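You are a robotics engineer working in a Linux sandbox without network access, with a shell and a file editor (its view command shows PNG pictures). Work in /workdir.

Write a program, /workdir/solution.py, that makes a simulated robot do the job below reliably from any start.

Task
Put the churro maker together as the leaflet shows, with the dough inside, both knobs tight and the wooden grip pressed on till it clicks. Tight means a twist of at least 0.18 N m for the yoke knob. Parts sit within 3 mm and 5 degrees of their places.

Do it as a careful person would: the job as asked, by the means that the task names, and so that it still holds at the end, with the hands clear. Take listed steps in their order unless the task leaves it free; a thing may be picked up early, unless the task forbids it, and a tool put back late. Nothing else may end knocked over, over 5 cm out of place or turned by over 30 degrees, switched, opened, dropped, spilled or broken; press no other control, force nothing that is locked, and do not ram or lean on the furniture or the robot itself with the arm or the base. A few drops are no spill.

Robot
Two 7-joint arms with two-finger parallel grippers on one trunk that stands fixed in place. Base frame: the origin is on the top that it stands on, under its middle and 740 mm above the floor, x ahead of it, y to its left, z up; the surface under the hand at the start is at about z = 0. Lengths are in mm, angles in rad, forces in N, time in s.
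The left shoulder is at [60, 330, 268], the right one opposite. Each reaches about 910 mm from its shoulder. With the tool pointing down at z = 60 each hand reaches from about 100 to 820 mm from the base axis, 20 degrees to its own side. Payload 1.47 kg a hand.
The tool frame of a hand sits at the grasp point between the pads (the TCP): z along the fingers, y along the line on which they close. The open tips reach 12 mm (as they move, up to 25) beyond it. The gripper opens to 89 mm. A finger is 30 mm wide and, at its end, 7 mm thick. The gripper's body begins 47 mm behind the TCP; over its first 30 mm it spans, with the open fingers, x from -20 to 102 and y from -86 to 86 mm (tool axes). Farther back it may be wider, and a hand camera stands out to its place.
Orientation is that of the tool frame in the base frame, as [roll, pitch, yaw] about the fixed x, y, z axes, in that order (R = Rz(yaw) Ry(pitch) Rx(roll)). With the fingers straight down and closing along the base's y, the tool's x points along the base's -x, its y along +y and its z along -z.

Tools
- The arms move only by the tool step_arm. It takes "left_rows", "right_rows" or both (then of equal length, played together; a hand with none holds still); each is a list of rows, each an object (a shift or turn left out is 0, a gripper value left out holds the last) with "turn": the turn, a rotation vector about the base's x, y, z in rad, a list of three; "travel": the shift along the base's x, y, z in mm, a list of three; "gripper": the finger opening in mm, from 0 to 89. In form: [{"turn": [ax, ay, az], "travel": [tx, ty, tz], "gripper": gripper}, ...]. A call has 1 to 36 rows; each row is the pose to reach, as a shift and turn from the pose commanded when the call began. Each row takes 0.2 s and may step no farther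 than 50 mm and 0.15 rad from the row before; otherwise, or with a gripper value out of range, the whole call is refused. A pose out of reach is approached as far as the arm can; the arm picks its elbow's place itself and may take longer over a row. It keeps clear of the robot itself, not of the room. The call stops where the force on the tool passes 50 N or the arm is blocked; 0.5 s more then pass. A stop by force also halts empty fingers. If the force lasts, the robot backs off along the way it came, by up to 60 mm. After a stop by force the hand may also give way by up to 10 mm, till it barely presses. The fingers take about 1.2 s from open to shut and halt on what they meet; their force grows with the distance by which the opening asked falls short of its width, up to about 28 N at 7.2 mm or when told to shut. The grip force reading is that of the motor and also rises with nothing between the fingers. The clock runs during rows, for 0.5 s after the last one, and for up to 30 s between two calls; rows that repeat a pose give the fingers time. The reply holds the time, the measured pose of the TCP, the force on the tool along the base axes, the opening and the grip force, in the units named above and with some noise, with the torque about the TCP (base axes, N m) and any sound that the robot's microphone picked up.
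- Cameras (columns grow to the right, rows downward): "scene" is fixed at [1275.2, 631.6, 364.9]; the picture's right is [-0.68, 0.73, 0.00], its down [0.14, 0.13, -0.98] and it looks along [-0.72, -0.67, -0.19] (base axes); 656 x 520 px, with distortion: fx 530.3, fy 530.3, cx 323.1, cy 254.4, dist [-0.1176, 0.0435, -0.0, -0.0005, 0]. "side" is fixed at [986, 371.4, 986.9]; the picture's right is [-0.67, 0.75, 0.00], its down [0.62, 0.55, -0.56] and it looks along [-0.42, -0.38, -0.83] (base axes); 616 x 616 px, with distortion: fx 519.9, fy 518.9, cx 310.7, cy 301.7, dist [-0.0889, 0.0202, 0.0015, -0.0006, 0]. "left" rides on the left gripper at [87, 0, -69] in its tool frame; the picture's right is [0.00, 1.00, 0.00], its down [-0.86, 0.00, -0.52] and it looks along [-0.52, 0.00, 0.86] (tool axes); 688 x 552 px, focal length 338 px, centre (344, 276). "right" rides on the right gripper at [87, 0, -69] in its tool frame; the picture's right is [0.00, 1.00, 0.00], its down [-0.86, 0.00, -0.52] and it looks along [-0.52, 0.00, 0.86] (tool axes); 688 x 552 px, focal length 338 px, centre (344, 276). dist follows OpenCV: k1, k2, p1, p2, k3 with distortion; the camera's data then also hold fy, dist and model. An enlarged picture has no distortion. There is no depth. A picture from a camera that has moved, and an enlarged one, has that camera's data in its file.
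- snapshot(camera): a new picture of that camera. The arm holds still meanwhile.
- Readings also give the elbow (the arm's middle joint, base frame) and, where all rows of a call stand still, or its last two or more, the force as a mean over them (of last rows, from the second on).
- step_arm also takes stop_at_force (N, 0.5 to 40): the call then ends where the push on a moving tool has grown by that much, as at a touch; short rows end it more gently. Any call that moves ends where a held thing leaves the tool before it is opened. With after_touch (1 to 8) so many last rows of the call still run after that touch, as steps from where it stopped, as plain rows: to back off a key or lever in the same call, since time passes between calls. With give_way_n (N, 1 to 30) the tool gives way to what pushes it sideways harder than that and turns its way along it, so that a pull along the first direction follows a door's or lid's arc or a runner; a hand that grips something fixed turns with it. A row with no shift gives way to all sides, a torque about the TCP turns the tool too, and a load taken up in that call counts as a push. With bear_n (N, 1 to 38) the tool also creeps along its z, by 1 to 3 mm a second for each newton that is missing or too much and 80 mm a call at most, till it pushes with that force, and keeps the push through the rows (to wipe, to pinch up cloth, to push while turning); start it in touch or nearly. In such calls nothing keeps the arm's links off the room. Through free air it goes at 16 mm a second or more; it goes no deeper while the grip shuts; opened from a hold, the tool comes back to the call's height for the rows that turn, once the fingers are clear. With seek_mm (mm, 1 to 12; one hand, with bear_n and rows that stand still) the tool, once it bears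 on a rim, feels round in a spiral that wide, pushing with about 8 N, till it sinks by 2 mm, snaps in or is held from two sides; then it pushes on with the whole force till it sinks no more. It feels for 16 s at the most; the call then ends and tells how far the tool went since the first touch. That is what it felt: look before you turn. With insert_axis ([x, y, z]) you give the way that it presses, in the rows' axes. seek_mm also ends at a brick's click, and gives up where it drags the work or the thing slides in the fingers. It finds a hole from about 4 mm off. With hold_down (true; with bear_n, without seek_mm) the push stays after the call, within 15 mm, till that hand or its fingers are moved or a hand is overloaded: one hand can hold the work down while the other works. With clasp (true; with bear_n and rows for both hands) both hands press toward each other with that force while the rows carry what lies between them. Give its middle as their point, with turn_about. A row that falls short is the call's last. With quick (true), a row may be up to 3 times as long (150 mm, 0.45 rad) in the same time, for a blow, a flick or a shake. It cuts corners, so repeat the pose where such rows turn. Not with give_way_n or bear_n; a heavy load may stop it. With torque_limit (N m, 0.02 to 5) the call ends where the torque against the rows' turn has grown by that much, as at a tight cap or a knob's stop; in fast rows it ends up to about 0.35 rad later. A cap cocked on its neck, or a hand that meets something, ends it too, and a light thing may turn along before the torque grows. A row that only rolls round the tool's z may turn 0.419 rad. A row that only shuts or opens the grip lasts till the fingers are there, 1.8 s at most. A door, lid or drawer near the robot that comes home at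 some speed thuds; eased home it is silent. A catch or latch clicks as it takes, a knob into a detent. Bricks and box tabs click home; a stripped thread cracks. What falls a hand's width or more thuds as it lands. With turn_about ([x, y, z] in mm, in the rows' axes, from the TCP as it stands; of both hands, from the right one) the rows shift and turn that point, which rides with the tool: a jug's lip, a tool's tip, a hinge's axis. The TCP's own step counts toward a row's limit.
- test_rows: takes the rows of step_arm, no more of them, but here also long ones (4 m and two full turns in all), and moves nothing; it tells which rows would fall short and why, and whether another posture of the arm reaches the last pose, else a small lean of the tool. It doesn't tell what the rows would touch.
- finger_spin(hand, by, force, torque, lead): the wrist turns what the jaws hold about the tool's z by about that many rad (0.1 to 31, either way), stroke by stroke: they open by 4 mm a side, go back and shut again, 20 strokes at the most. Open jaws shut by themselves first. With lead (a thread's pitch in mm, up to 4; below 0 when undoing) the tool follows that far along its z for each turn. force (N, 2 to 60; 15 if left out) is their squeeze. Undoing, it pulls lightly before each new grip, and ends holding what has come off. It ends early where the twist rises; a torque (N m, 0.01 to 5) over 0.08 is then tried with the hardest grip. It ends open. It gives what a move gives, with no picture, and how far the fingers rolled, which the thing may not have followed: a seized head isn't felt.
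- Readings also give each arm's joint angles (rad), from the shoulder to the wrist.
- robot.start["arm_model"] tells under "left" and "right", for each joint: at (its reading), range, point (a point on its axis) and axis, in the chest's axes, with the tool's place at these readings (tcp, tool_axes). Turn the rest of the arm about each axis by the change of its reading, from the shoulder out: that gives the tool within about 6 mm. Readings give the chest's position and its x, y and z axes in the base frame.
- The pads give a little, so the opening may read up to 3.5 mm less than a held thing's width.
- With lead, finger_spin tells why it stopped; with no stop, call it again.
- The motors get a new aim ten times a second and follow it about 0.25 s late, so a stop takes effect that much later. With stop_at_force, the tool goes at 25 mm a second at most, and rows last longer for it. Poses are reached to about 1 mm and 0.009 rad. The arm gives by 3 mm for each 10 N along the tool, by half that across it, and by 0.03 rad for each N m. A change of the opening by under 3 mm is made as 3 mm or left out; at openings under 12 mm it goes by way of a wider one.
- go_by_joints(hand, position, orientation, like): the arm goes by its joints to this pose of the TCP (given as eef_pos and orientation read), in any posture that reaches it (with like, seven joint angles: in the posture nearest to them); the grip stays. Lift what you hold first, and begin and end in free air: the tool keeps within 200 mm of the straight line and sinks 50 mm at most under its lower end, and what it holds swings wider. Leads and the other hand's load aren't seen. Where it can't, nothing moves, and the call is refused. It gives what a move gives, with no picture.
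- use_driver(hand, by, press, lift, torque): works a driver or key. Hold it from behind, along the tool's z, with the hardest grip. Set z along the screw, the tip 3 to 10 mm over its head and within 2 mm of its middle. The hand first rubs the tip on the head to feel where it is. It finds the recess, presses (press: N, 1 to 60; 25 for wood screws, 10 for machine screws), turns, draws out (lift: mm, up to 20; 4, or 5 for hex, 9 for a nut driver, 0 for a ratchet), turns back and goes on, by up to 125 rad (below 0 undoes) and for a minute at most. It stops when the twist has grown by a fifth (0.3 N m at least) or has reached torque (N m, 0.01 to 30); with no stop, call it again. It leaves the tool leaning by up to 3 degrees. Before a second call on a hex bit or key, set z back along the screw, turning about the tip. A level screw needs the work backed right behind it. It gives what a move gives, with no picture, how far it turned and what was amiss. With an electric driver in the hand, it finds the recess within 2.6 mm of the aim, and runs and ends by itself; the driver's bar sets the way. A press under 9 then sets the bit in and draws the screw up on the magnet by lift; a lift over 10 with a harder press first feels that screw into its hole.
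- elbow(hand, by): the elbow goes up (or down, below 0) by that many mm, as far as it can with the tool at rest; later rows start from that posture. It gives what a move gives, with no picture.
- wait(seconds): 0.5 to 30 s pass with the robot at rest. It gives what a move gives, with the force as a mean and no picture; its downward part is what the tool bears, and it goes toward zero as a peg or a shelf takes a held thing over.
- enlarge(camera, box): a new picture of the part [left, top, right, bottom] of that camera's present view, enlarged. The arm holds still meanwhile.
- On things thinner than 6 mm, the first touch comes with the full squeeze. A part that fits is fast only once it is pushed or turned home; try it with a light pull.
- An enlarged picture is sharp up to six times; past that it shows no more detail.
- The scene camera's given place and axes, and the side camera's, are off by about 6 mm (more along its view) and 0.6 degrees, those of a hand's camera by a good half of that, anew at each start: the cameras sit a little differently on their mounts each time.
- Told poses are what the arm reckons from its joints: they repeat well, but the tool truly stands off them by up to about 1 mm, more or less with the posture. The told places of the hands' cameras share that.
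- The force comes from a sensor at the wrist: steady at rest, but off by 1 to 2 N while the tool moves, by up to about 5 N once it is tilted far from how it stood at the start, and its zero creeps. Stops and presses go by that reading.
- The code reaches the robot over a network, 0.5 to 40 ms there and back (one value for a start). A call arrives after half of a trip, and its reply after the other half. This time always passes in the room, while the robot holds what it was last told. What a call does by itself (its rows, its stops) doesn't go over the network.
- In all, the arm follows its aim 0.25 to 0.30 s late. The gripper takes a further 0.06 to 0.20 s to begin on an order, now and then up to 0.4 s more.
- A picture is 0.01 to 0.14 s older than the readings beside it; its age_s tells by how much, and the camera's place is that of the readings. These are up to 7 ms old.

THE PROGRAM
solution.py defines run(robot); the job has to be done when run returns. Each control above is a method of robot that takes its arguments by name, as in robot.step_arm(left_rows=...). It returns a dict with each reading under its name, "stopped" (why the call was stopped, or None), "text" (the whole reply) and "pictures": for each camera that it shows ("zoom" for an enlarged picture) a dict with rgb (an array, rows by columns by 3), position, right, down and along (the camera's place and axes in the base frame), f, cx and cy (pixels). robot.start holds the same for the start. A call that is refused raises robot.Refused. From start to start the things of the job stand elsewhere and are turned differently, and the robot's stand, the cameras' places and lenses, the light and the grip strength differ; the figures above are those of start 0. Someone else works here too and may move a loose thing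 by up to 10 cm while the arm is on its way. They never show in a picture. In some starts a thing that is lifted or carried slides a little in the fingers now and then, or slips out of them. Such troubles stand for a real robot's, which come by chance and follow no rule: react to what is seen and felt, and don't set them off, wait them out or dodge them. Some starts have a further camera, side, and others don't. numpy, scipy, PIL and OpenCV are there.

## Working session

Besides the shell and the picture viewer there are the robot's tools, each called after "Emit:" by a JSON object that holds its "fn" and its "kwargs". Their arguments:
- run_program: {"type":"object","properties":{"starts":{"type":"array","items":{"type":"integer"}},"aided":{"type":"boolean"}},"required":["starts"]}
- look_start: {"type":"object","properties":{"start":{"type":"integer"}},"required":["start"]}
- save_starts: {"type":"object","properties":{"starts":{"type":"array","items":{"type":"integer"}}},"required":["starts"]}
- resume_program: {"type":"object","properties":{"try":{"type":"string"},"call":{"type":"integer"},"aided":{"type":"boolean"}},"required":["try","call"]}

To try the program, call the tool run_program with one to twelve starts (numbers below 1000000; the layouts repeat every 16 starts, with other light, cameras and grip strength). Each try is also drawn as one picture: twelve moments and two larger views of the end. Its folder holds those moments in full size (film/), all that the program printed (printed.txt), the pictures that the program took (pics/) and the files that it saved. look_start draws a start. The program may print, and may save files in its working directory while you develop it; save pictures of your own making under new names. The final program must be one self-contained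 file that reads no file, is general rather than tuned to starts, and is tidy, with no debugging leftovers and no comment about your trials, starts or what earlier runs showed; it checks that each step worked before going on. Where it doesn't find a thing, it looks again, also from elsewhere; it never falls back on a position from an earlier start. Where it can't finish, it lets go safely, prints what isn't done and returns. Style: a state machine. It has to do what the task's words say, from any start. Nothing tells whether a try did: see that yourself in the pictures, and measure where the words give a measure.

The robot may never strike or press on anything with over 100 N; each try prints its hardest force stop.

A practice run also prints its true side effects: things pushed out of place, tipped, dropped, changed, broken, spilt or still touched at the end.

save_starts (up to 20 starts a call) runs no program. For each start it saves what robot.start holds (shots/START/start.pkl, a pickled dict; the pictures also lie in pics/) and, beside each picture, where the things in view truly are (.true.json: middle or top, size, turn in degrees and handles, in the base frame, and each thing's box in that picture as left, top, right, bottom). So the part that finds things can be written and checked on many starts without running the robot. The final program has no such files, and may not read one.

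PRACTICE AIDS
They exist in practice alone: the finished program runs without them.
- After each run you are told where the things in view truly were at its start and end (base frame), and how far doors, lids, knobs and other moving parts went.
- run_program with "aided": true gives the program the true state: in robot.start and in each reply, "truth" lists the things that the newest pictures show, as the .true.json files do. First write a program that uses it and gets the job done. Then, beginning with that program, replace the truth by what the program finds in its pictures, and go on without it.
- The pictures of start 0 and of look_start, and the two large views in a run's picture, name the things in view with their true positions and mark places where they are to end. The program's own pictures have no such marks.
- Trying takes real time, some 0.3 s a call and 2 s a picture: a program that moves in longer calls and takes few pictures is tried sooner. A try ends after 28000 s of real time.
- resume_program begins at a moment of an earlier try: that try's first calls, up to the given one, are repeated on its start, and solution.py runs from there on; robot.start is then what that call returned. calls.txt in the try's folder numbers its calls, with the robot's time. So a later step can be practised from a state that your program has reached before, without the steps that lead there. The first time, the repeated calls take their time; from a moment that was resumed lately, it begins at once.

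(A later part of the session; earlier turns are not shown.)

```bash
cd /workdir/dev; cat p8_job.py dbg.py inj.py
```

```text
# ---------------------------------------------------------------- the job

TOUCH = 7.0             # the push that counts as meeting something
DOUGH_SQUEEZE = 2.0     # enough to carry the dough, and well under the force that would dent it
DOUGH_PLAY = 2.0        # how far off the frame's axis the dough may be left
KNOB_TORQUE = 0.3       # N m
HARDEST_PRESS = 48.0
MOST_ATTEMPTS = 16      # for each part

MATES = {BARREL_KIND: NOZZLE_KIND, DOUGH_KIND: BARREL_KIND, PLUNGER_KIND: BARREL_KIND, GRIP_KIND: PLUNGER_KIND}
# How far beyond its seat the hand aims with a part (8 for the others), and how far short it may stop (3).
OVERSHOOT = {DOUGH_KIND: 0.0, PLUNGER_KIND: 2.0, GRIP_KIND: 2.0}
SLACK = {KNOB_KIND: 2.5, GRIP_KIND: 5.0}
INWARD = {BARREL_KIND: 0.4, DOUGH_KIND: 1.0}    # how far a part may be aimed off its mate, toward the frame's axis


class State(Enum):
    SURVEY = auto()
    NEXT_PART = auto()
    LOCATE = auto()
    GRASP = auto()
    LIFT = auto()
    SET_DOWN = auto()
    CARRY = auto()
    INSERT = auto()
    TIGHTEN = auto()
    HOLD_ROD = auto()
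    PRESS = auto()
    RELEASE = auto()
    VERIFY = auto()
    CENTRE = auto()
    RECOVER = auto()
    GIVE_UP = auto()
    FINISH = auto()
    END = auto()


class Job:
    """The state machine. Each state is the method of its name, which gives the next state."""

    def __init__(self, robot):
        self.robot = robot
        self.parts = [Part(NOZZLE_KIND), Part(BARREL_KIND), Part(DOUGH_KIND), Part(PLUNGER_KIND), Part(YOKE_KIND),
                      Part(KNOB_KIND, STUDS[0]), Part(KNOB_KIND, STUDS[1]), Part(GRIP_KIND)]
        self.cell = Workcell(robot, self.parts)
        self.scene = self.cell.scene
        self.part = self.parts[0]
        self.taken = None       # the grasp by which the part is held
        self.rod_hold = None    # the other hand's pose, from when it sets out for the plunger's rod

    @property
    def arm(self):
        return self.cell.arm

    def part_of(self, kind):
        return next((part for part in self.parts if part.kind is kind), None)

    def run(self):
        state = State.SURVEY
        while state is not State.END:
            try:
                state = getattr(self, state.name.lower())()
            except (Setback, self.robot.Refused) as trouble:
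                print(f"{state.name}: {trouble}")
                self.part.attempts += 1
                if state is State.GIVE_UP:
                    state = State.FINISH
                elif state is State.FINISH:
                    state = State.END
                else:
                    state = State.RECOVER if self.part.attempts < MOST_ATTEMPTS else State.GIVE_UP
        missing = [part.kind.name for part in self.parts if not part.done]
        print("Not done: " + ", ".join(missing) if missing else "The churro maker is put together.")

    def survey(self):
        self.cell.survey()
        return State.NEXT_PART

    def next_part(self):
        waiting = [part for part in self.parts if not part.done]
        if not waiting:
            return State.FINISH
        self.part = waiting[0]
        self.part.seat = self.part.seat_in(self.scene.frame)
        return State.LOCATE if self.part.attempts < MOST_ATTEMPTS else State.GIVE_UP

    def locate(self):
        cell, part = self.cell, self.part
        part.attempts += 1
        for _ in range(6):
            if part.at is None:
                cell.hunt(part)
            cell.use(cell.best_hand(part))
            part.seat = part.seat_in(self.arm.frame)
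            if not cell.pinpoint(part):
                continue
            part.done = part.is_home
            if part.done:
                return State.NEXT_PART
            if cell.best_hand(part) == self.arm.hand:
                return State.GRASP
        raise Setback(f"the {part.kind.name} is not where it seemed to be")

    def grasp(self):
        arm, part = self.arm, self.part
        self.taken = self.close_on(part)
        arm.load, arm.hold = part, gripped(part.kind, inverse(arm.tool) @ part.at)
        return State.LIFT

    def close_on(self, part):
        """Gets the fingers round a part and closes them; gives the grasp."""
        cell, arm, kind = self.cell, self.arm, part.kind
        options = islice(grasps(arm.hand, part, self.scene), 12)
        grasp = next((grasp for grasp in options if cell.can_reach(grasp.before, grasp.tool)), None)
        if grasp is None:
            part.doubts[arm.hand] += 150
            raise Setback(f"there is no way to take the {kind.name}")
        cell.travel(grasp.before, grasp.opening)
        view, others = arm.close_up(apply(part.at, kind.shape.corners), 12), self.scene.things(without=part)
        at, _ = fit(kind.shape, part.at, [view], LEVEL, (3, 2, 1.2, 0.8), others)
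        if agreement(kind.shape, at, [view], others) < 0.3:
            part.at = None
            raise Setback(f"the {kind.name} is no longer where it was")
        tool = shifted(grasp.tool, apply(at, kind.shape.middle) - part.middle)
        part.at = at
        arm.follow([tool @ pose((10 - grasp.run_up) * UP)], 10.0)
        if arm.feel([tool], 4.0, TOUCH) and not arm.is_at(tool, 2.0):
            raise Setback(f"the fingers met something on their way to the {kind.name}")
        if kind is DOUGH_KIND:
            self.close_softly()
        else:
            arm.set_fingers(0)
        if not self.is_gripping(kind):
            raise Setback(f"the fingers did not close on the {kind.name}")
        return grasp

    def close_softly(self):
        """Takes the dough anew, a little tighter each time, till the fingers rest on it with a light squeeze."""
        arm, depth = self.arm, 4.3
        for _ in range(6):
            arm.set_fingers(DOUGH_KIND.width - depth)
            if arm.settle_fingers():
                if arm.squeeze > DOUGH_SQUEEZE or depth > 6.5:
                    return
                depth += 1.2
            arm.set_fingers(DOUGH_KIND.width + RELEASE)

    def is_gripping(self, kind=None):
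        arm, kind = self.arm, kind or self.part.kind
        give, least_squeeze = (10, 0.5) if kind is DOUGH_KIND else (6, 8.0)
        return -give < arm.opening - kind.width < 2.5 and arm.squeeze > least_squeeze

    def check_grip(self):
        if not self.is_gripping():
            raise Setback(f"the {self.part.kind.name} has slipped out")

    def lift(self):
        """Lifts the part, or takes it off its seat; a knob or a grip that holds on there is left on."""
        arm, part, kind, start = self.arm, self.part, self.part.kind, self.arm.aim
        on_seat, part.at, part.ruled_out = part.is_on_seat, None, []
        if not on_seat:
            arm.follow([shifted(start, 30 * UP)], 10.0)
        elif arm.feel([shifted(start, (kind.lead + 18) * UP)], 2.0, TOUCH) and self.is_gripping():
            arm.follow([start], 5.0)
            part.fast = kind is GRIP_KIND
            return State.TIGHTEN if kind is KNOB_KIND else State.RELEASE
        self.check_grip()
        part.fast = False
        return State.CARRY if self.taken.hold.rest is None else State.SET_DOWN

    def set_down(self):
        """Puts the part on a free spot of the board, from where it can be taken in a better way."""
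        cell, arm, part, kind = self.cell, self.arm, self.part, self.part.kind
        cell.measure_hold(arm.close_up(arm.load_corners, 10))
        tools = stagings(arm.hand, part, arm.hold, self.taken.hold.rest or 0.0, arm.aim[:3, 3], self.scene)
        tool = next((tool for tool in islice(tools, 12) if cell.can_reach(shifted(tool, 30 * UP), tool)), None)
        if tool is None:
            raise Setback(f"there is no room to set the {kind.name} down")
        cell.travel(shifted(tool, 30 * UP))
        self.check_grip()
        goal = tool @ arm.hold
        doubt = 0.5 if cell.measure_hold(arm.close_up(arm.load_corners, 10)) else 15.0
        tool = placed_like(goal, arm.hold, tool, kind.is_round)
        arm.follow([shifted(tool, (10 + doubt) * UP)], 10.0)
        arm.feel([shifted(tool, -doubt * UP)], 1.5, 4.0)
        self.let_go()
        part.laid_at.append(part.middle)
        part.doubts = dict.fromkeys(SIDES, 0.0) if self.taken.hold.rest is not None else part.doubts
        return State.NEXT_PART

    def let_go(self):
        arm, part = self.arm, self.part
        part.at = arm.tool @ arm.hold
        part.last_seen = part.middle
        arm.set_fingers(min(89, part.kind.width + RELEASE))
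        arm.load = None
        arm.back_off(run_up(part.kind, arm.hold))

    def carry(self):
        cell, arm, part, kind = self.cell, self.arm, self.part, self.part.kind
        things = self.scene.things()
        if kind is GRIP_KIND:
            things += [(gripper_shape(ROD_OPENING), tool) for _, tool in islice(cell.rod_holds(OTHER[arm.hand]), 1)]
        goal, rise = shifted(part.seat, self.short_of_seat() * UP), kind.lead + 18 - self.short_of_seat()
        tools = placings(arm.hand, goal, arm.hold, kind, things, rise)
        tool = next((tool for tool in islice(tools, 12) if cell.can_reach(shifted(tool, rise * UP), tool)), None)
        if tool is None:
            part.doubts[arm.hand] += 150
            raise Setback(f"there is no way to put the {kind.name} in")
        cell.travel(shifted(tool, rise * UP))
        self.check_grip()
        return State.INSERT

    def short_of_seat(self):
        """How far above its seat the part in hand is to be let go or worked on."""
        kind = self.part.kind
        if kind is DOUGH_KIND:
            return kind.lead + 2 - (self.arm.hold[2, 3] - finger_reach(self.arm.opening))
        return THREAD_LENGTH if kind is KNOB_KIND else 0.0

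    def sight_seat(self):
        """Measures the part and what it goes onto in one picture; gives the tool's pose that would seat it."""
        arm, part, kind = self.arm, self.part, self.part.kind
        mate = self.part_of(MATES.get(kind))
        shape, at = (mate.kind.shape, mate.seat_in(arm.frame)) if mate else (FRAME, arm.frame)
        mouth = apply(part.seat, circle(25 if mate else 60, kind.lead, 8))
        view = arm.close_up(np.vstack([arm.load_corners, mouth]), 10)
        if not self.cell.measure_hold(view):
            raise Setback(f"the {kind.name} does not show in the fingers")
        others = [(kind.shape, arm.tool @ arm.hold)]
        others += [other.thing for other in self.parts if other.done and other is not mate]
        found, _ = fit(shape, at, [view], SEATED, (3, 2, 1.2, 0.8, 0.5), others)
        if agreement(shape, found, [view], others) < 0.3:
            if mate is self.parts[self.parts.index(part) - 1]:
                mate.done = False
                raise Setback(f"the {mate.kind.name} does not show in its place")
            found = at      # it is held in by later parts, so it stands where it was measured
        place = apply(found, [part.stud, 0, 0])[:2]
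        part.seat[:2, 3] = place + np.clip(arm.frame[:2, 3] - place, -1, 1) * INWARD.get(kind, 0.0)
        return placed_like(part.seat, arm.hold, arm.aim, kind.is_round)

    def insert(self):
        arm, kind = self.arm, self.part.kind
        for _ in range(3):
            tool = self.sight_seat()
            above, short = shifted(tool, (kind.lead + 4) * UP), self.short_of_seat()
            arm.follow([above], 5.0)
            arm.follow([above], 5.0)
            arm.feel([shifted(tool, (short - OVERSHOOT.get(kind, 8.0)) * UP)], 2.0, TOUCH)
            self.check_grip()
            if arm.tool[2, 3] - tool[2, 3] - short < SLACK.get(kind, 3.0):
                return {KNOB_KIND: State.TIGHTEN, GRIP_KIND: State.HOLD_ROD}.get(kind, State.RELEASE)
            arm.follow([shifted(tool, (kind.lead + 18) * UP)], 10.0)
        raise Setback(f"the {kind.name} does not go in")

    def tighten(self):
        arm, stopped = self.arm, None
        for _ in range(5):
            stopped = arm.read(self.robot.finger_spin(hand=arm.hand, by=31, lead=THREAD_PITCH, torque=KNOB_TORQUE))
            if stopped:
                break
        self.part.fast = "twist" in (stopped or "")
        if not self.part.fast:
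            raise Setback(stopped or "the knob turns without getting tight")
        return State.RELEASE

    def hold_rod(self):
        """The other hand takes the plunger's rod, since the press on the grip would crush the dough under it."""
        cell, back = self.cell, pose(-ROD_RUN_UP * UP)
        tools = [tool for _, tool in cell.rod_holds(OTHER[self.arm.hand])]
        self.part.doubts[self.arm.hand] += 150
        with cell.other_hand() as helper:
            tool = next((tool for tool in tools if cell.can_reach(tool @ back, tool)), None)
            if tool is None:
                raise Setback("the other hand cannot get at the rod")
            self.rod_hold = tool
            cell.travel(tool @ back, ROD_OPENING)
            helper.follow([tool @ pose(-45 * UP)], 15.0)
            helper.follow([tool @ pose(-40 * UP)], 5.0)
            if helper.feel([tool], 4.0, TOUCH):
                raise Setback("the fingers met something on their way to the rod")
            helper.set_fingers(0)
            if abs(helper.opening - PLUNGER_KIND.width) > 4:
                raise Setback("the fingers did not close on the rod")
        return State.PRESS

    def press(self):
        """The hands go toward each other by turns, in steps that match how far each gives, till the grip clicks."""
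        arm, helper, start = self.arm, self.cell.arms[OTHER[self.arm.hand]], self.arm.aim
        for mover, step in 16 * [(helper, 1.5 * UP), (arm, -2.5 * UP)]:
            stopped = mover.play([shifted(mover.aim, step / 2), shifted(mover.aim, step)])
            self.part.fast = mover.heard("snap", "click")
            if stopped or self.part.fast or abs(mover.force[2]) > HARDEST_PRESS:
                break
        arm.play([shifted(arm.aim, max(start[2, 3] - arm.aim[2, 3], 0) / 2 * UP)])
        if not self.part.fast:
            arm.set_fingers(GRIP_KIND.width + RELEASE)
            raise Setback("the grip does not click")
        return State.RELEASE

    def free_rod(self):
        if self.rod_hold is not None:
            with self.cell.other_hand() as helper:
                if helper.is_at(self.rod_hold, 60.0, 0.2):
                    helper.play(paced([helper.aim, shifted(helper.aim, (self.rod_hold - helper.aim)[2, 3] * UP)], 3.0))
                    helper.set_fingers(ROD_OPENING)
                    helper.back_off(ROD_RUN_UP)
                self.rod_hold = None
                self.cell.park()

    def release(self):
        self.let_go()
        self.free_rod()
        return State.VERIFY

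    def verify(self):
        """A look from where the hand stands; if that leaves a doubt, the part is located anew."""
        part, shape = self.part, self.part.kind.shape
        view = self.arm.close_up(apply(part.seat, shape.corners), 12)
        score, at = search_seat(shape, part.seat, 0, [view], self.scene.things(without=part))
        part.at = at if score > SEEN_ON_SEAT else part.seat
        part.done = score > SEEN_ON_SEAT and part.is_home
        if not part.done:
            print(f"VERIFY: the {part.kind.name} is not seen in its place")
        elif part.kind is DOUGH_KIND and np.linalg.norm(self.off_axis(part)) > DOUGH_PLAY and part.attempts < 4:
            return State.CENTRE
        return State.NEXT_PART

    def off_axis(self, part):
        return (part.at[:3, 3] - self.arm.frame[:3, 3]) * [1, 1, 0]

    def centre(self):
        """Moves the barrel through its play, so that its wall shoves the dough toward the frame's axis."""
        arm, barrel = self.arm, self.part_of(BARREL_KIND)
        self.part.attempts += 1
        grasp = self.close_on(barrel)
        middle, way = shifted(arm.aim, -self.off_axis(barrel)), -unit(self.off_axis(self.part))
        arm.play([shifted(middle, UP + step * way) for step in (0, 1, 2, 3, 3, 3, 2, 1, 0)] + [middle])
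        arm.set_fingers(BARREL_KIND.width + RELEASE)
        arm.back_off(grasp.run_up)
        return State.VERIFY

    def recover(self):
        """Gets the hands clear, with the part if it is still held and comes away freely."""
        cell, arm, part = self.cell, self.arm, self.part
        self.free_rod()
        arm.rest(0.5)
        if arm.load and self.is_gripping():
            part.mishandlings += 1
            if part.mishandlings % 3 and not arm.feel([shifted(arm.aim, 30 * UP)], 3.0, TOUCH):
                return State.SET_DOWN
            self.lower_and_let_go()
        else:
            if arm.load:
                part.last_seen, arm.load = apply(arm.tool @ arm.hold, part.kind.shape.middle), None
            arm.set_fingers(min(89, max(arm.opening, part.kind.width) + RELEASE))
            arm.back_off(40)
        cell.park()
        return State.NEXT_PART if self.scene.is_surveyed else State.SURVEY

    def lower_and_let_go(self):
        """Lowers the part straight down till it meets something, and leaves it there."""
        arm = self.arm
        arm.feel([shifted(arm.aim, -(arm.load_corners[:, 2].min() + 3) * UP)], 3.0, 4.0)
        self.let_go()

    def give_up(self):
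        self.free_rod()
        if self.arm.load and self.is_gripping():
            self.lower_and_let_go()
        self.arm.load = None
        self.arm.set_fingers(min(89, max(self.arm.opening, self.part.kind.width) + RELEASE))
        self.arm.back_off(40)
        return State.FINISH

    def finish(self):
        self.cell.park()
        return State.END


def run(robot):
    Job(robot).run()


# ---- dev logging (not part of the final program)
import time as _time
np.set_printoptions(precision=2, suppress=True, linewidth=200)
_T = {"truth": [], "t": 0.0, "job": None}
_NAMES = {"nozzle": "star nozzle", "barrel": "dough barrel", "dough": "roll of dough", "plunger": "plunger", "yoke": "yoke bar", "knob": "yoke knob", "grip": "plunger grip"}
_SHAPES = {id(k.shape): k.name for k in (NOZZLE_KIND, BARREL_KIND, DOUGH_KIND, PLUNGER_KIND, YOKE_KIND, KNOB_KIND, GRIP_KIND)}
_SHAPES[id(FRAME)] = "frame"
def _fmt(p):
    return "%s tilt %.1f yaw %.0f" % (p[:3, 3].round(1), np.degrees(min(tilt_of(p), np.pi - tilt_of(p))), np.degrees(heading(p[:, 0])))
def _truth(name, near):
    T = [t for t in _T["truth"] if t["name"] == _NAMES.get(name)]
    if not T: return ""
    t = min(T, key=lambda t: np.linalg.norm(np.array(t["centre"]) - near))
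    return " | true err %s tilt %s" % ((near - t["centre"]).round(1), t["tilt"])
_DROPS = {"chance": 0.0, "had": set(), "only": None, "share": None}
def _inject(f, k):
    job = _T["job"]; arm = job.arm; rows = k.get(arm.hand + "_rows", [])
    if _DROPS["chance"] and arm.load and _T["state"] == "carry" and len(rows) > 8 and id(arm.load) not in _DROPS["had"]:
        _DROPS["had"].add(id(arm.load)); rnd = _DROPS["rnd"]
        if rnd.random() < _DROPS["chance"] and (not _DROPS["only"] or arm.load.kind.name in _DROPS["only"]):
            i = int(len(rows) * (_DROPS["share"] or rnd.uniform(0.15, 0.8))); rows = rows[:i + 2]
            rows[i:] = [dict(r, gripper=min(89, arm.load.kind.width + 25)) for r in rows[i:]]
            r = dict(f(**{arm.hand + "_rows": rows})); r["stopped"] = "INJECTED drop"; print("    INJECTED drop at", r[arm.hand + "_eef_pos"])
            return r
    return f(**k)
class _Robot:
    def __init__(s, r): s._r = r; s.start = r.start; s.Refused = r.Refused; s.n = 0
    def __getattr__(s, name):
        f = getattr(s._r, name)
        def call(**k):
            r = _inject(f, k) if name == "step_arm" else f(**k); s.n += 1
            if r.get("truth"): _T["truth"] = r["truth"]
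            _T["t"] = r.get("time", _T["t"])
            notes = [l[:110] for l in r["text"].split("\n") if l.startswith(("heard", "stopped", "fingers rolled"))]
            if name == "test_rows" and "short" in r["text"]: print("    test:", r["text"][:160])
            if notes or "stop_at_force" in k or "bear_n" in k or _T.get("loud"):
                h = _T["job"].arm.hand
                if h + "_eef_pos" in r: print("    #%d %s p %s F %s T %s w %s sq %s %s" % (s.n, name, r[h + "_eef_pos"], r[h + "_ft_force"], r[h + "_torque"], r[h + "_width"], r[h + "_finger_force"], notes))
            return r
        return call
_FIX = dict(FRAME=FRAME, LEAFLET=LEAFLET, RING=RING, SUPPORTS=SUPPORTS)
def _dump(job, name):
    sc = job.scene; ix = lambda p: None if p is None else job.parts.index(p)
    _pickle.dump(dict(state=name, hand=job.arm.hand, part=ix(job.part), seat=job.part.seat, board=sc.board, frame=sc.frame, rest=job.taken and job.taken.hold.rest,
        fixtures=[(n, at) for s, at in sc.fixtures for n in _FIX if _FIX[n] is s], parts=[(p.at, p.last_seen, p.done) for p in job.parts],
        arms={h: (a.lens.offset, a.lens.wood, a.frame, ix(a.load), a.hold) for h, a in job.cell.arms.items()}), open("state_%04d.pkl" % job.robot.n, "wb"))
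def _restore(job, d):
    sc = job.scene; px = lambda i: None if i is None else job.parts[i]
    job.cell.arm = job.cell.arms[d["hand"]]; job.part = px(d["part"] or 0); job.part.seat = d["seat"]; sc.is_surveyed = True; sc.board, sc.frame = d["board"], d["frame"]
    job.taken = Grasp(0, None, Hold(0, None, d["rest"]), 0, 0)
    sc.fixtures = [*ROBOT] + [(_FIX[n], at) for n, at in d["fixtures"]]
    for p, v in zip(job.parts, d["parts"]): p.at, p.last_seen, p.done = v; p.fast = p.done
    for h, v in d["arms"].items():
        a = job.cell.arms[h]; a.lens.offset, a.lens.wood, a.frame, i, a.hold = v; a.load = px(i)
    job.survey = lambda: State[d["state"].upper()]
_RESUME = None
def _wrap_state(name):
    f = getattr(Job, name)
    def g(self):
        print("[%6.1f #%d cpu %.0f] %s %s %s %s" % (_T["t"], self.robot.n, _time.process_time(), name.upper(), self.part.kind.name if self.part else "", self.arm.hand, np.round(self.arm.reply[self.arm.hand + "_joint angles"], 1) if name in ("locate", "recover") else ""), flush=True)
        _T["state"] = name; _T["loud"] = name in ("centre",) or (name == "grasp" and self.part.kind is DOUGH_KIND)
        _dump(self, name)
        r = f(self)
        if name == "survey":
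            print("    frame", _fmt(self.scene.frame), [(p.kind.name, None if p.at is None else p.middle.round().tolist()) for p in self.parts])
        if name == "locate": print("    at", _fmt(self.part.at), _truth(self.part.kind.name, self.part.middle))
        if name == "grasp": print("    cost %.0f hold %s w %.1f sq %.1f F %s" % (self.taken.cost, _fmt(self.arm.hold), self.arm.opening, self.arm.squeeze, self.arm.force))
        return r
    setattr(Job, name, g)
for _s in State:
    if _s is not State.END: _wrap_state(_s.name.lower())
_agreement, _search = agreement, search
def search(shape, *a, **k):
    _T["quiet"] = True
    r = _search(shape, *a, **k)
    _T["quiet"] = False
    print("    search", _SHAPES.get(id(shape)), [(round(float(s), 2), apply(at, shape.middle).round().tolist(), round(np.degrees(tilt_of(at)))) for s, at in r[:3]])
    return r
_N = [0]
import pickle as _pickle
def _save(v, file, **more):
    job = _T["job"]
    _pickle.dump(dict(png=cv2.imencode(".png", v.rgb)[1], f=v.focal, centre=v.centre, told=v.told, tool=v.tool, opening=v.opening, offset=v.lens.offset, wood=v.lens.wood,
        state=_T["state"], part=job.part and job.part.kind.name, hold=job.arm.hold, seat=job.part.seat, frame=job.arm.frame, board=job.scene.board, hand=job.arm.hand, truth=_T["truth"], call=job.robot.n,
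        parts=[(p.kind.name, p.at, p.done) for p in job.parts], **more), open(file + ".pkl", "wb"))
_view = Arm.view
def _kept(self, picture):
    v = _view(self, picture); _save(v, "shot_%04d" % _T["job"].robot.n); return v
Arm.view = _kept
def agreement(shape, at, views, others=()):
    s = _agreement(shape, at, views, others)
    if not _T.get("quiet") and len(views) == 1 and not views[0].is_wide:
        v = views[0]; im = v.rgb.copy(); _N[0] += 1
        for u in v.project(outline(v, shape, at, shape.radius / 20, [v.fingers, *others])[0]): cv2.circle(im, (int(u[0] * 16), int(u[1] * 16)), 18, (0, 255, 0), -1, cv2.LINE_AA, 4)
        name = _SHAPES.get(id(shape), "dough"); cv2.imwrite("fit_%03d_%s.jpg" % (_N[0], name), im[:, :, ::-1])
        print("    fit_%03d %s %.2f %s | in tool %s%s" % (_N[0], name, s, _fmt(at), _fmt(inverse(v.tool) @ at), _truth(name, apply(at, shape.middle))))
    return s
def run(robot):
    job = _T["job"] = Job(_Robot(robot))
    _DROPS["rnd"] = np.random.default_rng(int(sum(int(p["rgb"].sum()) for p in robot.start["pictures"].values()) + abs(robot.start["left_eef_pos"][0]) * 10))
    if _RESUME:
        import base64
        _restore(job, _pickle.loads(base64.b64decode(_RESUME[1]))); job.robot.n = _RESUME[0]
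    job.run()
    print("\n" * 1700)
_DROPS["chance"] = 0.35
```

```bash
cd /workdir/dev; cat p3_vision.py
```

```text
# ---------------------------------------------------------------- seeing edges

CAMERA_PLACE = np.array([87.0, 0.0, -68.6])
CAMERA_AXES = np.array([[0, 1, 0], [-0.8554, 0, -0.518], [-0.518, 0, 0.8554]]).T
WIDE_SIZE, WIDE_FOCAL = np.array([688, 552]), 338.0


class Lens:
    """What has been learnt of a hand's camera: how it sits off its told place, and its colour cast."""

    def __init__(self):
        self.offset = np.eye(4)
        self.wood = None


class View:
    """A hand camera's picture, with the place of the camera and of the fingers in it."""

    def __init__(self, picture, lens, tool, opening):
        self.rgb, self.lens, self.tool, self.opening = picture["rgb"], lens, tool, opening
        self.focal, self.centre = picture["f"], np.array([picture["cx"], picture["cy"]]) - 0.5
        axes = np.column_stack([picture["right"], picture["down"], picture["along"]])
        self.told = pose(apply(tool, CAMERA_PLACE), Rotation.from_matrix(axes).as_matrix())
        self.size = np.array(self.rgb.shape[1::-1])
        self.last_row = int(min(self.size[1], self.centre[1] + 0.73 * self.focal))  # the gripper's body is below it
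        self.fingers = Shape(gripper_shape(round(opening)).blocks[:12]), tool
        self.is_wide = self.focal < 1.15 * WIDE_FOCAL
        smooth = cv2.GaussianBlur(self.rgb.astype(np.float32), (0, 0), 0.8 if self.focal < 700 else 1.3)
        self.log = np.log(smooth + 12)
        self.shade = self.log @ EDGE_CHANNELS.T
        self.matches = {}

    @property
    def camera(self):
        return self.told @ self.lens.offset

    def project(self, points, camera=None):
        camera = self.camera if camera is None else camera
        local = (points - camera[:3, 3]) @ camera[:3, :3]
        return self.centre + self.focal * local[..., :2] / np.maximum(local[..., 2:], 5.0)

    def scale(self, points):
        """Pixels per mm at these points."""
        return self.focal / np.maximum((points - self.told[:3, 3]) @ self.told[:3, 2], 5.0)

    def on_level(self, pixels, height):
        """Where the sight lines through the pixels meet a level plane."""
        flat = (np.asarray(pixels, float) - self.centre) / self.focal
        rays = np.concatenate([flat, np.ones_like(flat[..., :1])], -1) @ self.camera[:3, :3].T
        eye = self.camera[:3, 3]
        return eye + rays * (height - eye[2]) / np.minimum(rays[..., 2:], -0.05)

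    def shows(self, pixels, margin=3):
        return np.all((pixels >= margin) & (pixels <= [self.size[0] - margin, self.last_row - margin]), axis=-1)

    def learn_wood(self):
        """Takes the board's wood in this picture as the measure for all colours."""
        light, red, yellow = np.moveaxis(self.log @ TINT_CHANNELS.T, -1, 0)
        wooden = (light > np.median(light) - 0.3) & (0.08 < red) & (red < 0.36) & (0.22 < yellow) & (yellow < 0.52)
        self.lens.wood = np.median(self.log[wooden] if wooden.any() else self.log.reshape(-1, 3), axis=0)

    def match(self, colour):
        """How much each pixel looks like the colour, from 0 to 1."""
        if colour not in COLOURS:
            return np.ones(self.rgb.shape[:2], np.float32)
        if colour not in self.matches:
            low, high = np.array(COLOURS[colour], np.float32).T
            tint = (self.log - self.lens.wood) @ TINT_CHANNELS.T
            off = (tint - np.clip(tint, low, high)) / TINT_SPREAD
            self.matches[colour] = 1 / (1 + np.einsum("ijk,ijk->ij", off, off) ** 2)
        return self.matches[colour]

    @cached_property
    def edge_maps(self):
        """For each of eight directions of the normal, how clear an edge runs through or beside each pixel."""
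        dx, dy = (cv2.Sobel(self.shade, cv2.CV_32F, *order, scale=0.25) for order in ((1, 0), (0, 1)))
        xx, xy, yy = (np.einsum("ijk,ijk->ij", a, b) for a, b in ((dx, dx), (dx, dy), (dy, dy)))
        maps = []
        for angle in np.arange(8) * np.pi / 4:
            power = np.maximum(float(np.cos(angle)) * (xx - yy) + float(2 * np.sin(angle)) * xy - 0.6 * (xx + yy), 0)
            maps.append(cv2.GaussianBlur(cv2.dilate(power / (power + 0.4 * CLEAR_EDGE ** 2), None), (3, 3), 0))
        return np.array(maps)


# A colour is a range of brightness, of red over green and of green over blue, as logarithms against the wood.
TINT_CHANNELS = np.array([[1 / 3, 1 / 3, 1 / 3], [1, -1, 0], [0, 1, -1]], np.float32)
TINT_SPREAD = np.array([0.12, 0.04, 0.05], np.float32)
COLOURS = {
    "wood": ((-0.7, 0.3), (-0.05, 0.06), (-0.06, 0.1)),
    "red": ((-1.5, 0.2), (0.24, 1.0), (-0.35, 0.06)),
    "brown": ((-1.5, -0.15), (0.15, 0.42), (-0.19, 0.13)),
    "brass": ((-1.7, 0.4), (-0.03, 0.42), (0.28, 1.2)),
    "white": ((-0.2, 0.8), (-0.19, -0.11), (-0.33, -0.23)),
    "cream": ((-1.5, 0.7), (-0.15, 0.05), (-0.16, 0.12)),
    "black": ((-2.5, -0.3), (-0.19, 0.02), (-0.35, -0.1)),
}
# Brightness counts less than hue, since shadows have edges too.
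EDGE_CHANNELS = np.array([[1 / 3, 1 / 3, 1 / 3], [2.5, -2.5, 0], [1.0, 1.0, -2.0]], np.float32)
CLEAR_EDGE = 0.09


def sample(image, pixels):
    grid = pixels.reshape(len(pixels), -1, 2).astype(np.float32)
    values = cv2.remap(image, grid[..., 0], grid[..., 1], cv2.INTER_LINEAR, borderMode=cv2.BORDER_REPLICATE)
    return values.reshape(pixels.shape[:-1] + image.shape[2:])


def hull_of(pixels):
    return cv2.convexHull(pixels.astype(np.float32), returnPoints=False)[:, 0]


def silhouette(view, block, at):
    """The polygon that a block takes up in a view; None if it lies behind the camera."""
    points, lens_from_base = apply(at, block.corners), inverse(view.camera)
    if apply(lens_from_base, points)[:, 2].min() < 15:
        points = apply(at, block.skin)
        points = points[apply(lens_from_base, points)[:, 2] > 15]
    pixels = view.project(points)
    return pixels[hull_of(pixels)] if len(pixels) > 2 else None


def inside(polygon, pixels, margin=0.0):
    """Which pixels lie within a convex polygon, by at least the margin."""
    sides = np.roll(polygon, -1, 0) - polygon
    normals = unit(sides[:, ::-1] * [1, -1])
    normals *= np.sign(np.sum(normals * (polygon - polygon.mean(0))))
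    return (pixels @ normals.T - np.sum(normals * polygon, 1)).max(1) < -margin


def covered(view, points, pixels, shape, at, skip=None):
    """Which of the points the shape hides from the camera."""
    local, eye = apply(inverse(at), points), apply(inverse(at), view.camera[:3, 3])
    sight = unit(eye - local)
    hidden = np.zeros(len(points), bool)
    if not (np.linalg.norm(np.cross(shape.middle - eye, sight), axis=1) < shape.radius + 3).any():
        return hidden
    nearer = local + 0.5 * sight
    for block in shape.blocks:
        if block is not skip:
            gap = block.distance(local)
            behind = (block.distance(nearer) < gap) | (gap < -0.2)
            polygon = silhouette(view, block, at) if behind.any() else None
            if polygon is not None:
                hidden |= behind & inside(polygon, pixels, -1.5)
    if shape.mouth is not None and eye[2] > shape.height:
        hidden &= ~(inside(view.project(apply(at, shape.mouth)), pixels, 2) & (shape.distance(local) < 0))
    return hidden


def in_sight(view, points, others):
    """Which of the points lie in the picture with none of the other shapes before them."""
    pixels = view.project(points)
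    seen = view.shows(pixels) & ((points - view.told[:3, 3]) @ view.told[:3, 2] > 20)
    for other, other_at in others:
        if seen.any():
            seen[seen] = ~covered(view, points[seen], pixels[seen], other, other_at)
    return seen


def outline(view, shape, at, spacing, others=()):
    """Points on the edges that the view should show of a shape, and the edges' normals in the picture."""
    eye = apply(inverse(at), view.camera[:3, 3])
    loops = [(block, block.corners[hull_of(view.project(apply(at, block.corners)))], None) for block in shape.blocks]
    for rim in shape.rims:
        if unit(eye - rim.loop.mean(0))[2] * rim.facing > 0.15:
            owner = min(shape.blocks, key=lambda block: block.distance(rim.loop[0]))
            loops.append((owner, rim.loop, rim.mouth))
    found_points, found_normals = [], []
    for owner, loop, mouth in loops:
        ends = apply(at, np.vstack([loop, loop[:1]]))
        sides = np.diff(ends, axis=0)
        run = np.concatenate([[0], np.cumsum(np.linalg.norm(sides, axis=1))])
        count = max(12, int(run[-1] / spacing))
        marks = (np.arange(count) + 0.5) * run[-1] / count
        side = np.searchsorted(run, marks) - 1
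        tangents = unit(sides[side])
        points = ends[side] + tangents * (marks - run[side])[:, None]
        pixels = view.project(points)
        along = view.project(points + 0.1 * tangents) - pixels
        seen = np.linalg.norm(along, axis=1) > 0.025 * view.scale(points)
        if mouth is not None:
            seen &= inside(view.project(apply(at, mouth)), pixels, 2)
        if len(shape.blocks) > 1:
            seen &= ~covered(view, points, pixels, shape, at, owner)
        found_points.append(points[seen])
        found_normals.append(unit(along[seen])[:, ::-1] * [1, -1])
    points, normals = np.vstack(found_points), np.vstack(found_normals)
    seen = in_sight(view, points, others)
    return points[seen], normals[seen]


def find_edges(view, pixels, normals, reach):
    """How far along each normal the best edge within reach lies, in pixels, and how clear it is (0 to 1)."""
    step = max(0.5, reach / 14)
    span = max(2, int(round((1.0 if view.focal < 700 else 1.8) / step)))
    count = int(np.ceil(reach / step)) + 1
    marks = np.arange(-count - span, count + span + 1) * step
    lines = pixels[:, None] + marks[:, None] * normals[:, None]
    across = normals[:, None, ::-1] * [1, -1] * max(1.0, step)
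    profile = sum(sample(view.shade, lines + k * across) for k in (-1.5, 0, 1.5)) / 3
    jump = np.linalg.norm(profile[:, 2 * span:] - profile[:, :-2 * span], axis=2)
    before, here, after = jump[:, :-2], jump[:, 1:-1], jump[:, 2:]
    marks = marks[span + 1:-span - 1]
    clear = np.where((here >= before) & (here > after), here ** 2 / (here ** 2 + CLEAR_EDGE ** 2), 0)
    best = np.argmax(clear * np.sqrt(here) * np.exp(-1.5 * (marks / reach) ** 2), axis=1)
    rows = np.arange(len(pixels))
    a, b, c = before[rows, best], here[rows, best], after[rows, best]
    fine = np.clip((a - c) / np.minimum(2 * (a - 2 * b + c), -1e-6), -0.5, 0.5)
    return marks[best] + fine * step, clear[rows, best]


def nudged(at, change, about):
    """The pose shifted by change[:3] and turned by change[3:] about a point."""
    axes = turn(change[3:])
    return pose(about + change[:3] + axes @ (at[:3, 3] - about), axes @ at[:3, :3])


# How far a pose may be off in each shift and turn.
ASKEW = np.array([30, 30, 4, 0.15, 0.15, 0.5])
LEVEL = np.array([30, 30, 1e-3, 1e-5, 1e-5, 0.5])
SEATED = np.array([5, 5, 1e-3, 1e-5, 1e-5, 0.01])
CAUGHT = np.array([5, 5, 4, 0.05, 0.05, 0.01])


def fit(shape, at, views, freedom=LEVEL, reaches=(4, 2.5, 1.5, 0.8, 0.5), others=(), lens=None, axes=np.eye(3)):
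    """Moves a shape till its edges lie on those in the views; gives its pose and the share of edges found.

    The freedom holds along the given axes. Given the views' lens, it finds the camera's offset too.
    """
    freedom = np.concatenate([freedom, [4, 4, 5, 0.008, 0.008, 0.005] if lens else []])
    basis = np.eye(len(freedom))
    basis[:6, :6] = np.kron(np.eye(2), axes)
    stiffness = basis @ np.diag(freedom ** -2.0) @ basis.T
    spacing = shape.radius / 16
    moved, share = np.zeros(len(freedom)), 0.0
    for reach in reaches:
        about = apply(at, shape.middle)
        slopes, misses, clears, sharps, widths = [], [], [], [], []
        for view in views:
            points, normals = outline(view, shape, at, spacing, [view.fingers, *others])
            if len(points) < 8:
                continue
            scale = view.scale(points)
            window = max(reach * np.median(scale), 1.6)
            offsets, clear = find_edges(view, view.project(points), normals, window)
            local = apply(inverse(view.camera), points)
            push = np.column_stack([normals, -np.sum(normals * local[:, :2], 1) / local[:, 2]])
            way = push @ view.camera[:3, :3].T
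            slope = [way, np.cross(points - about, way)] + ([-push, -np.cross(local, push)] if lens else [])
            slopes.append(np.hstack(slope))
            misses.append(offsets / scale)
            clears.append(clear)
            sharps.append(np.minimum(scale / 3, 1))
            widths.append(window / scale)
        if not slopes:
            return at, 0.0
        slope, miss, clear, sharp, width = map(np.concatenate, (slopes, misses, clears, sharps, widths))
        change = np.zeros(len(freedom))
        for _ in range(5):
            trust = clear * sharp / (1 + ((miss - slope @ change) / (0.3 * width)) ** 2) ** 2 / (0.6 * width) ** 2
            change = np.linalg.solve(slope.T @ (trust[:, None] * slope) + stiffness,
                                     slope.T @ (trust * miss) - stiffness @ moved)
        moved += change
        at = nudged(at, change[:6], about)
        if lens:
            lens.offset = lens.offset @ pose(change[6:9], turn(change[9:]))
        share = np.average(clear * (np.abs(miss - slope @ change) < 0.6 * width), weights=sharp)
    return at, share
```

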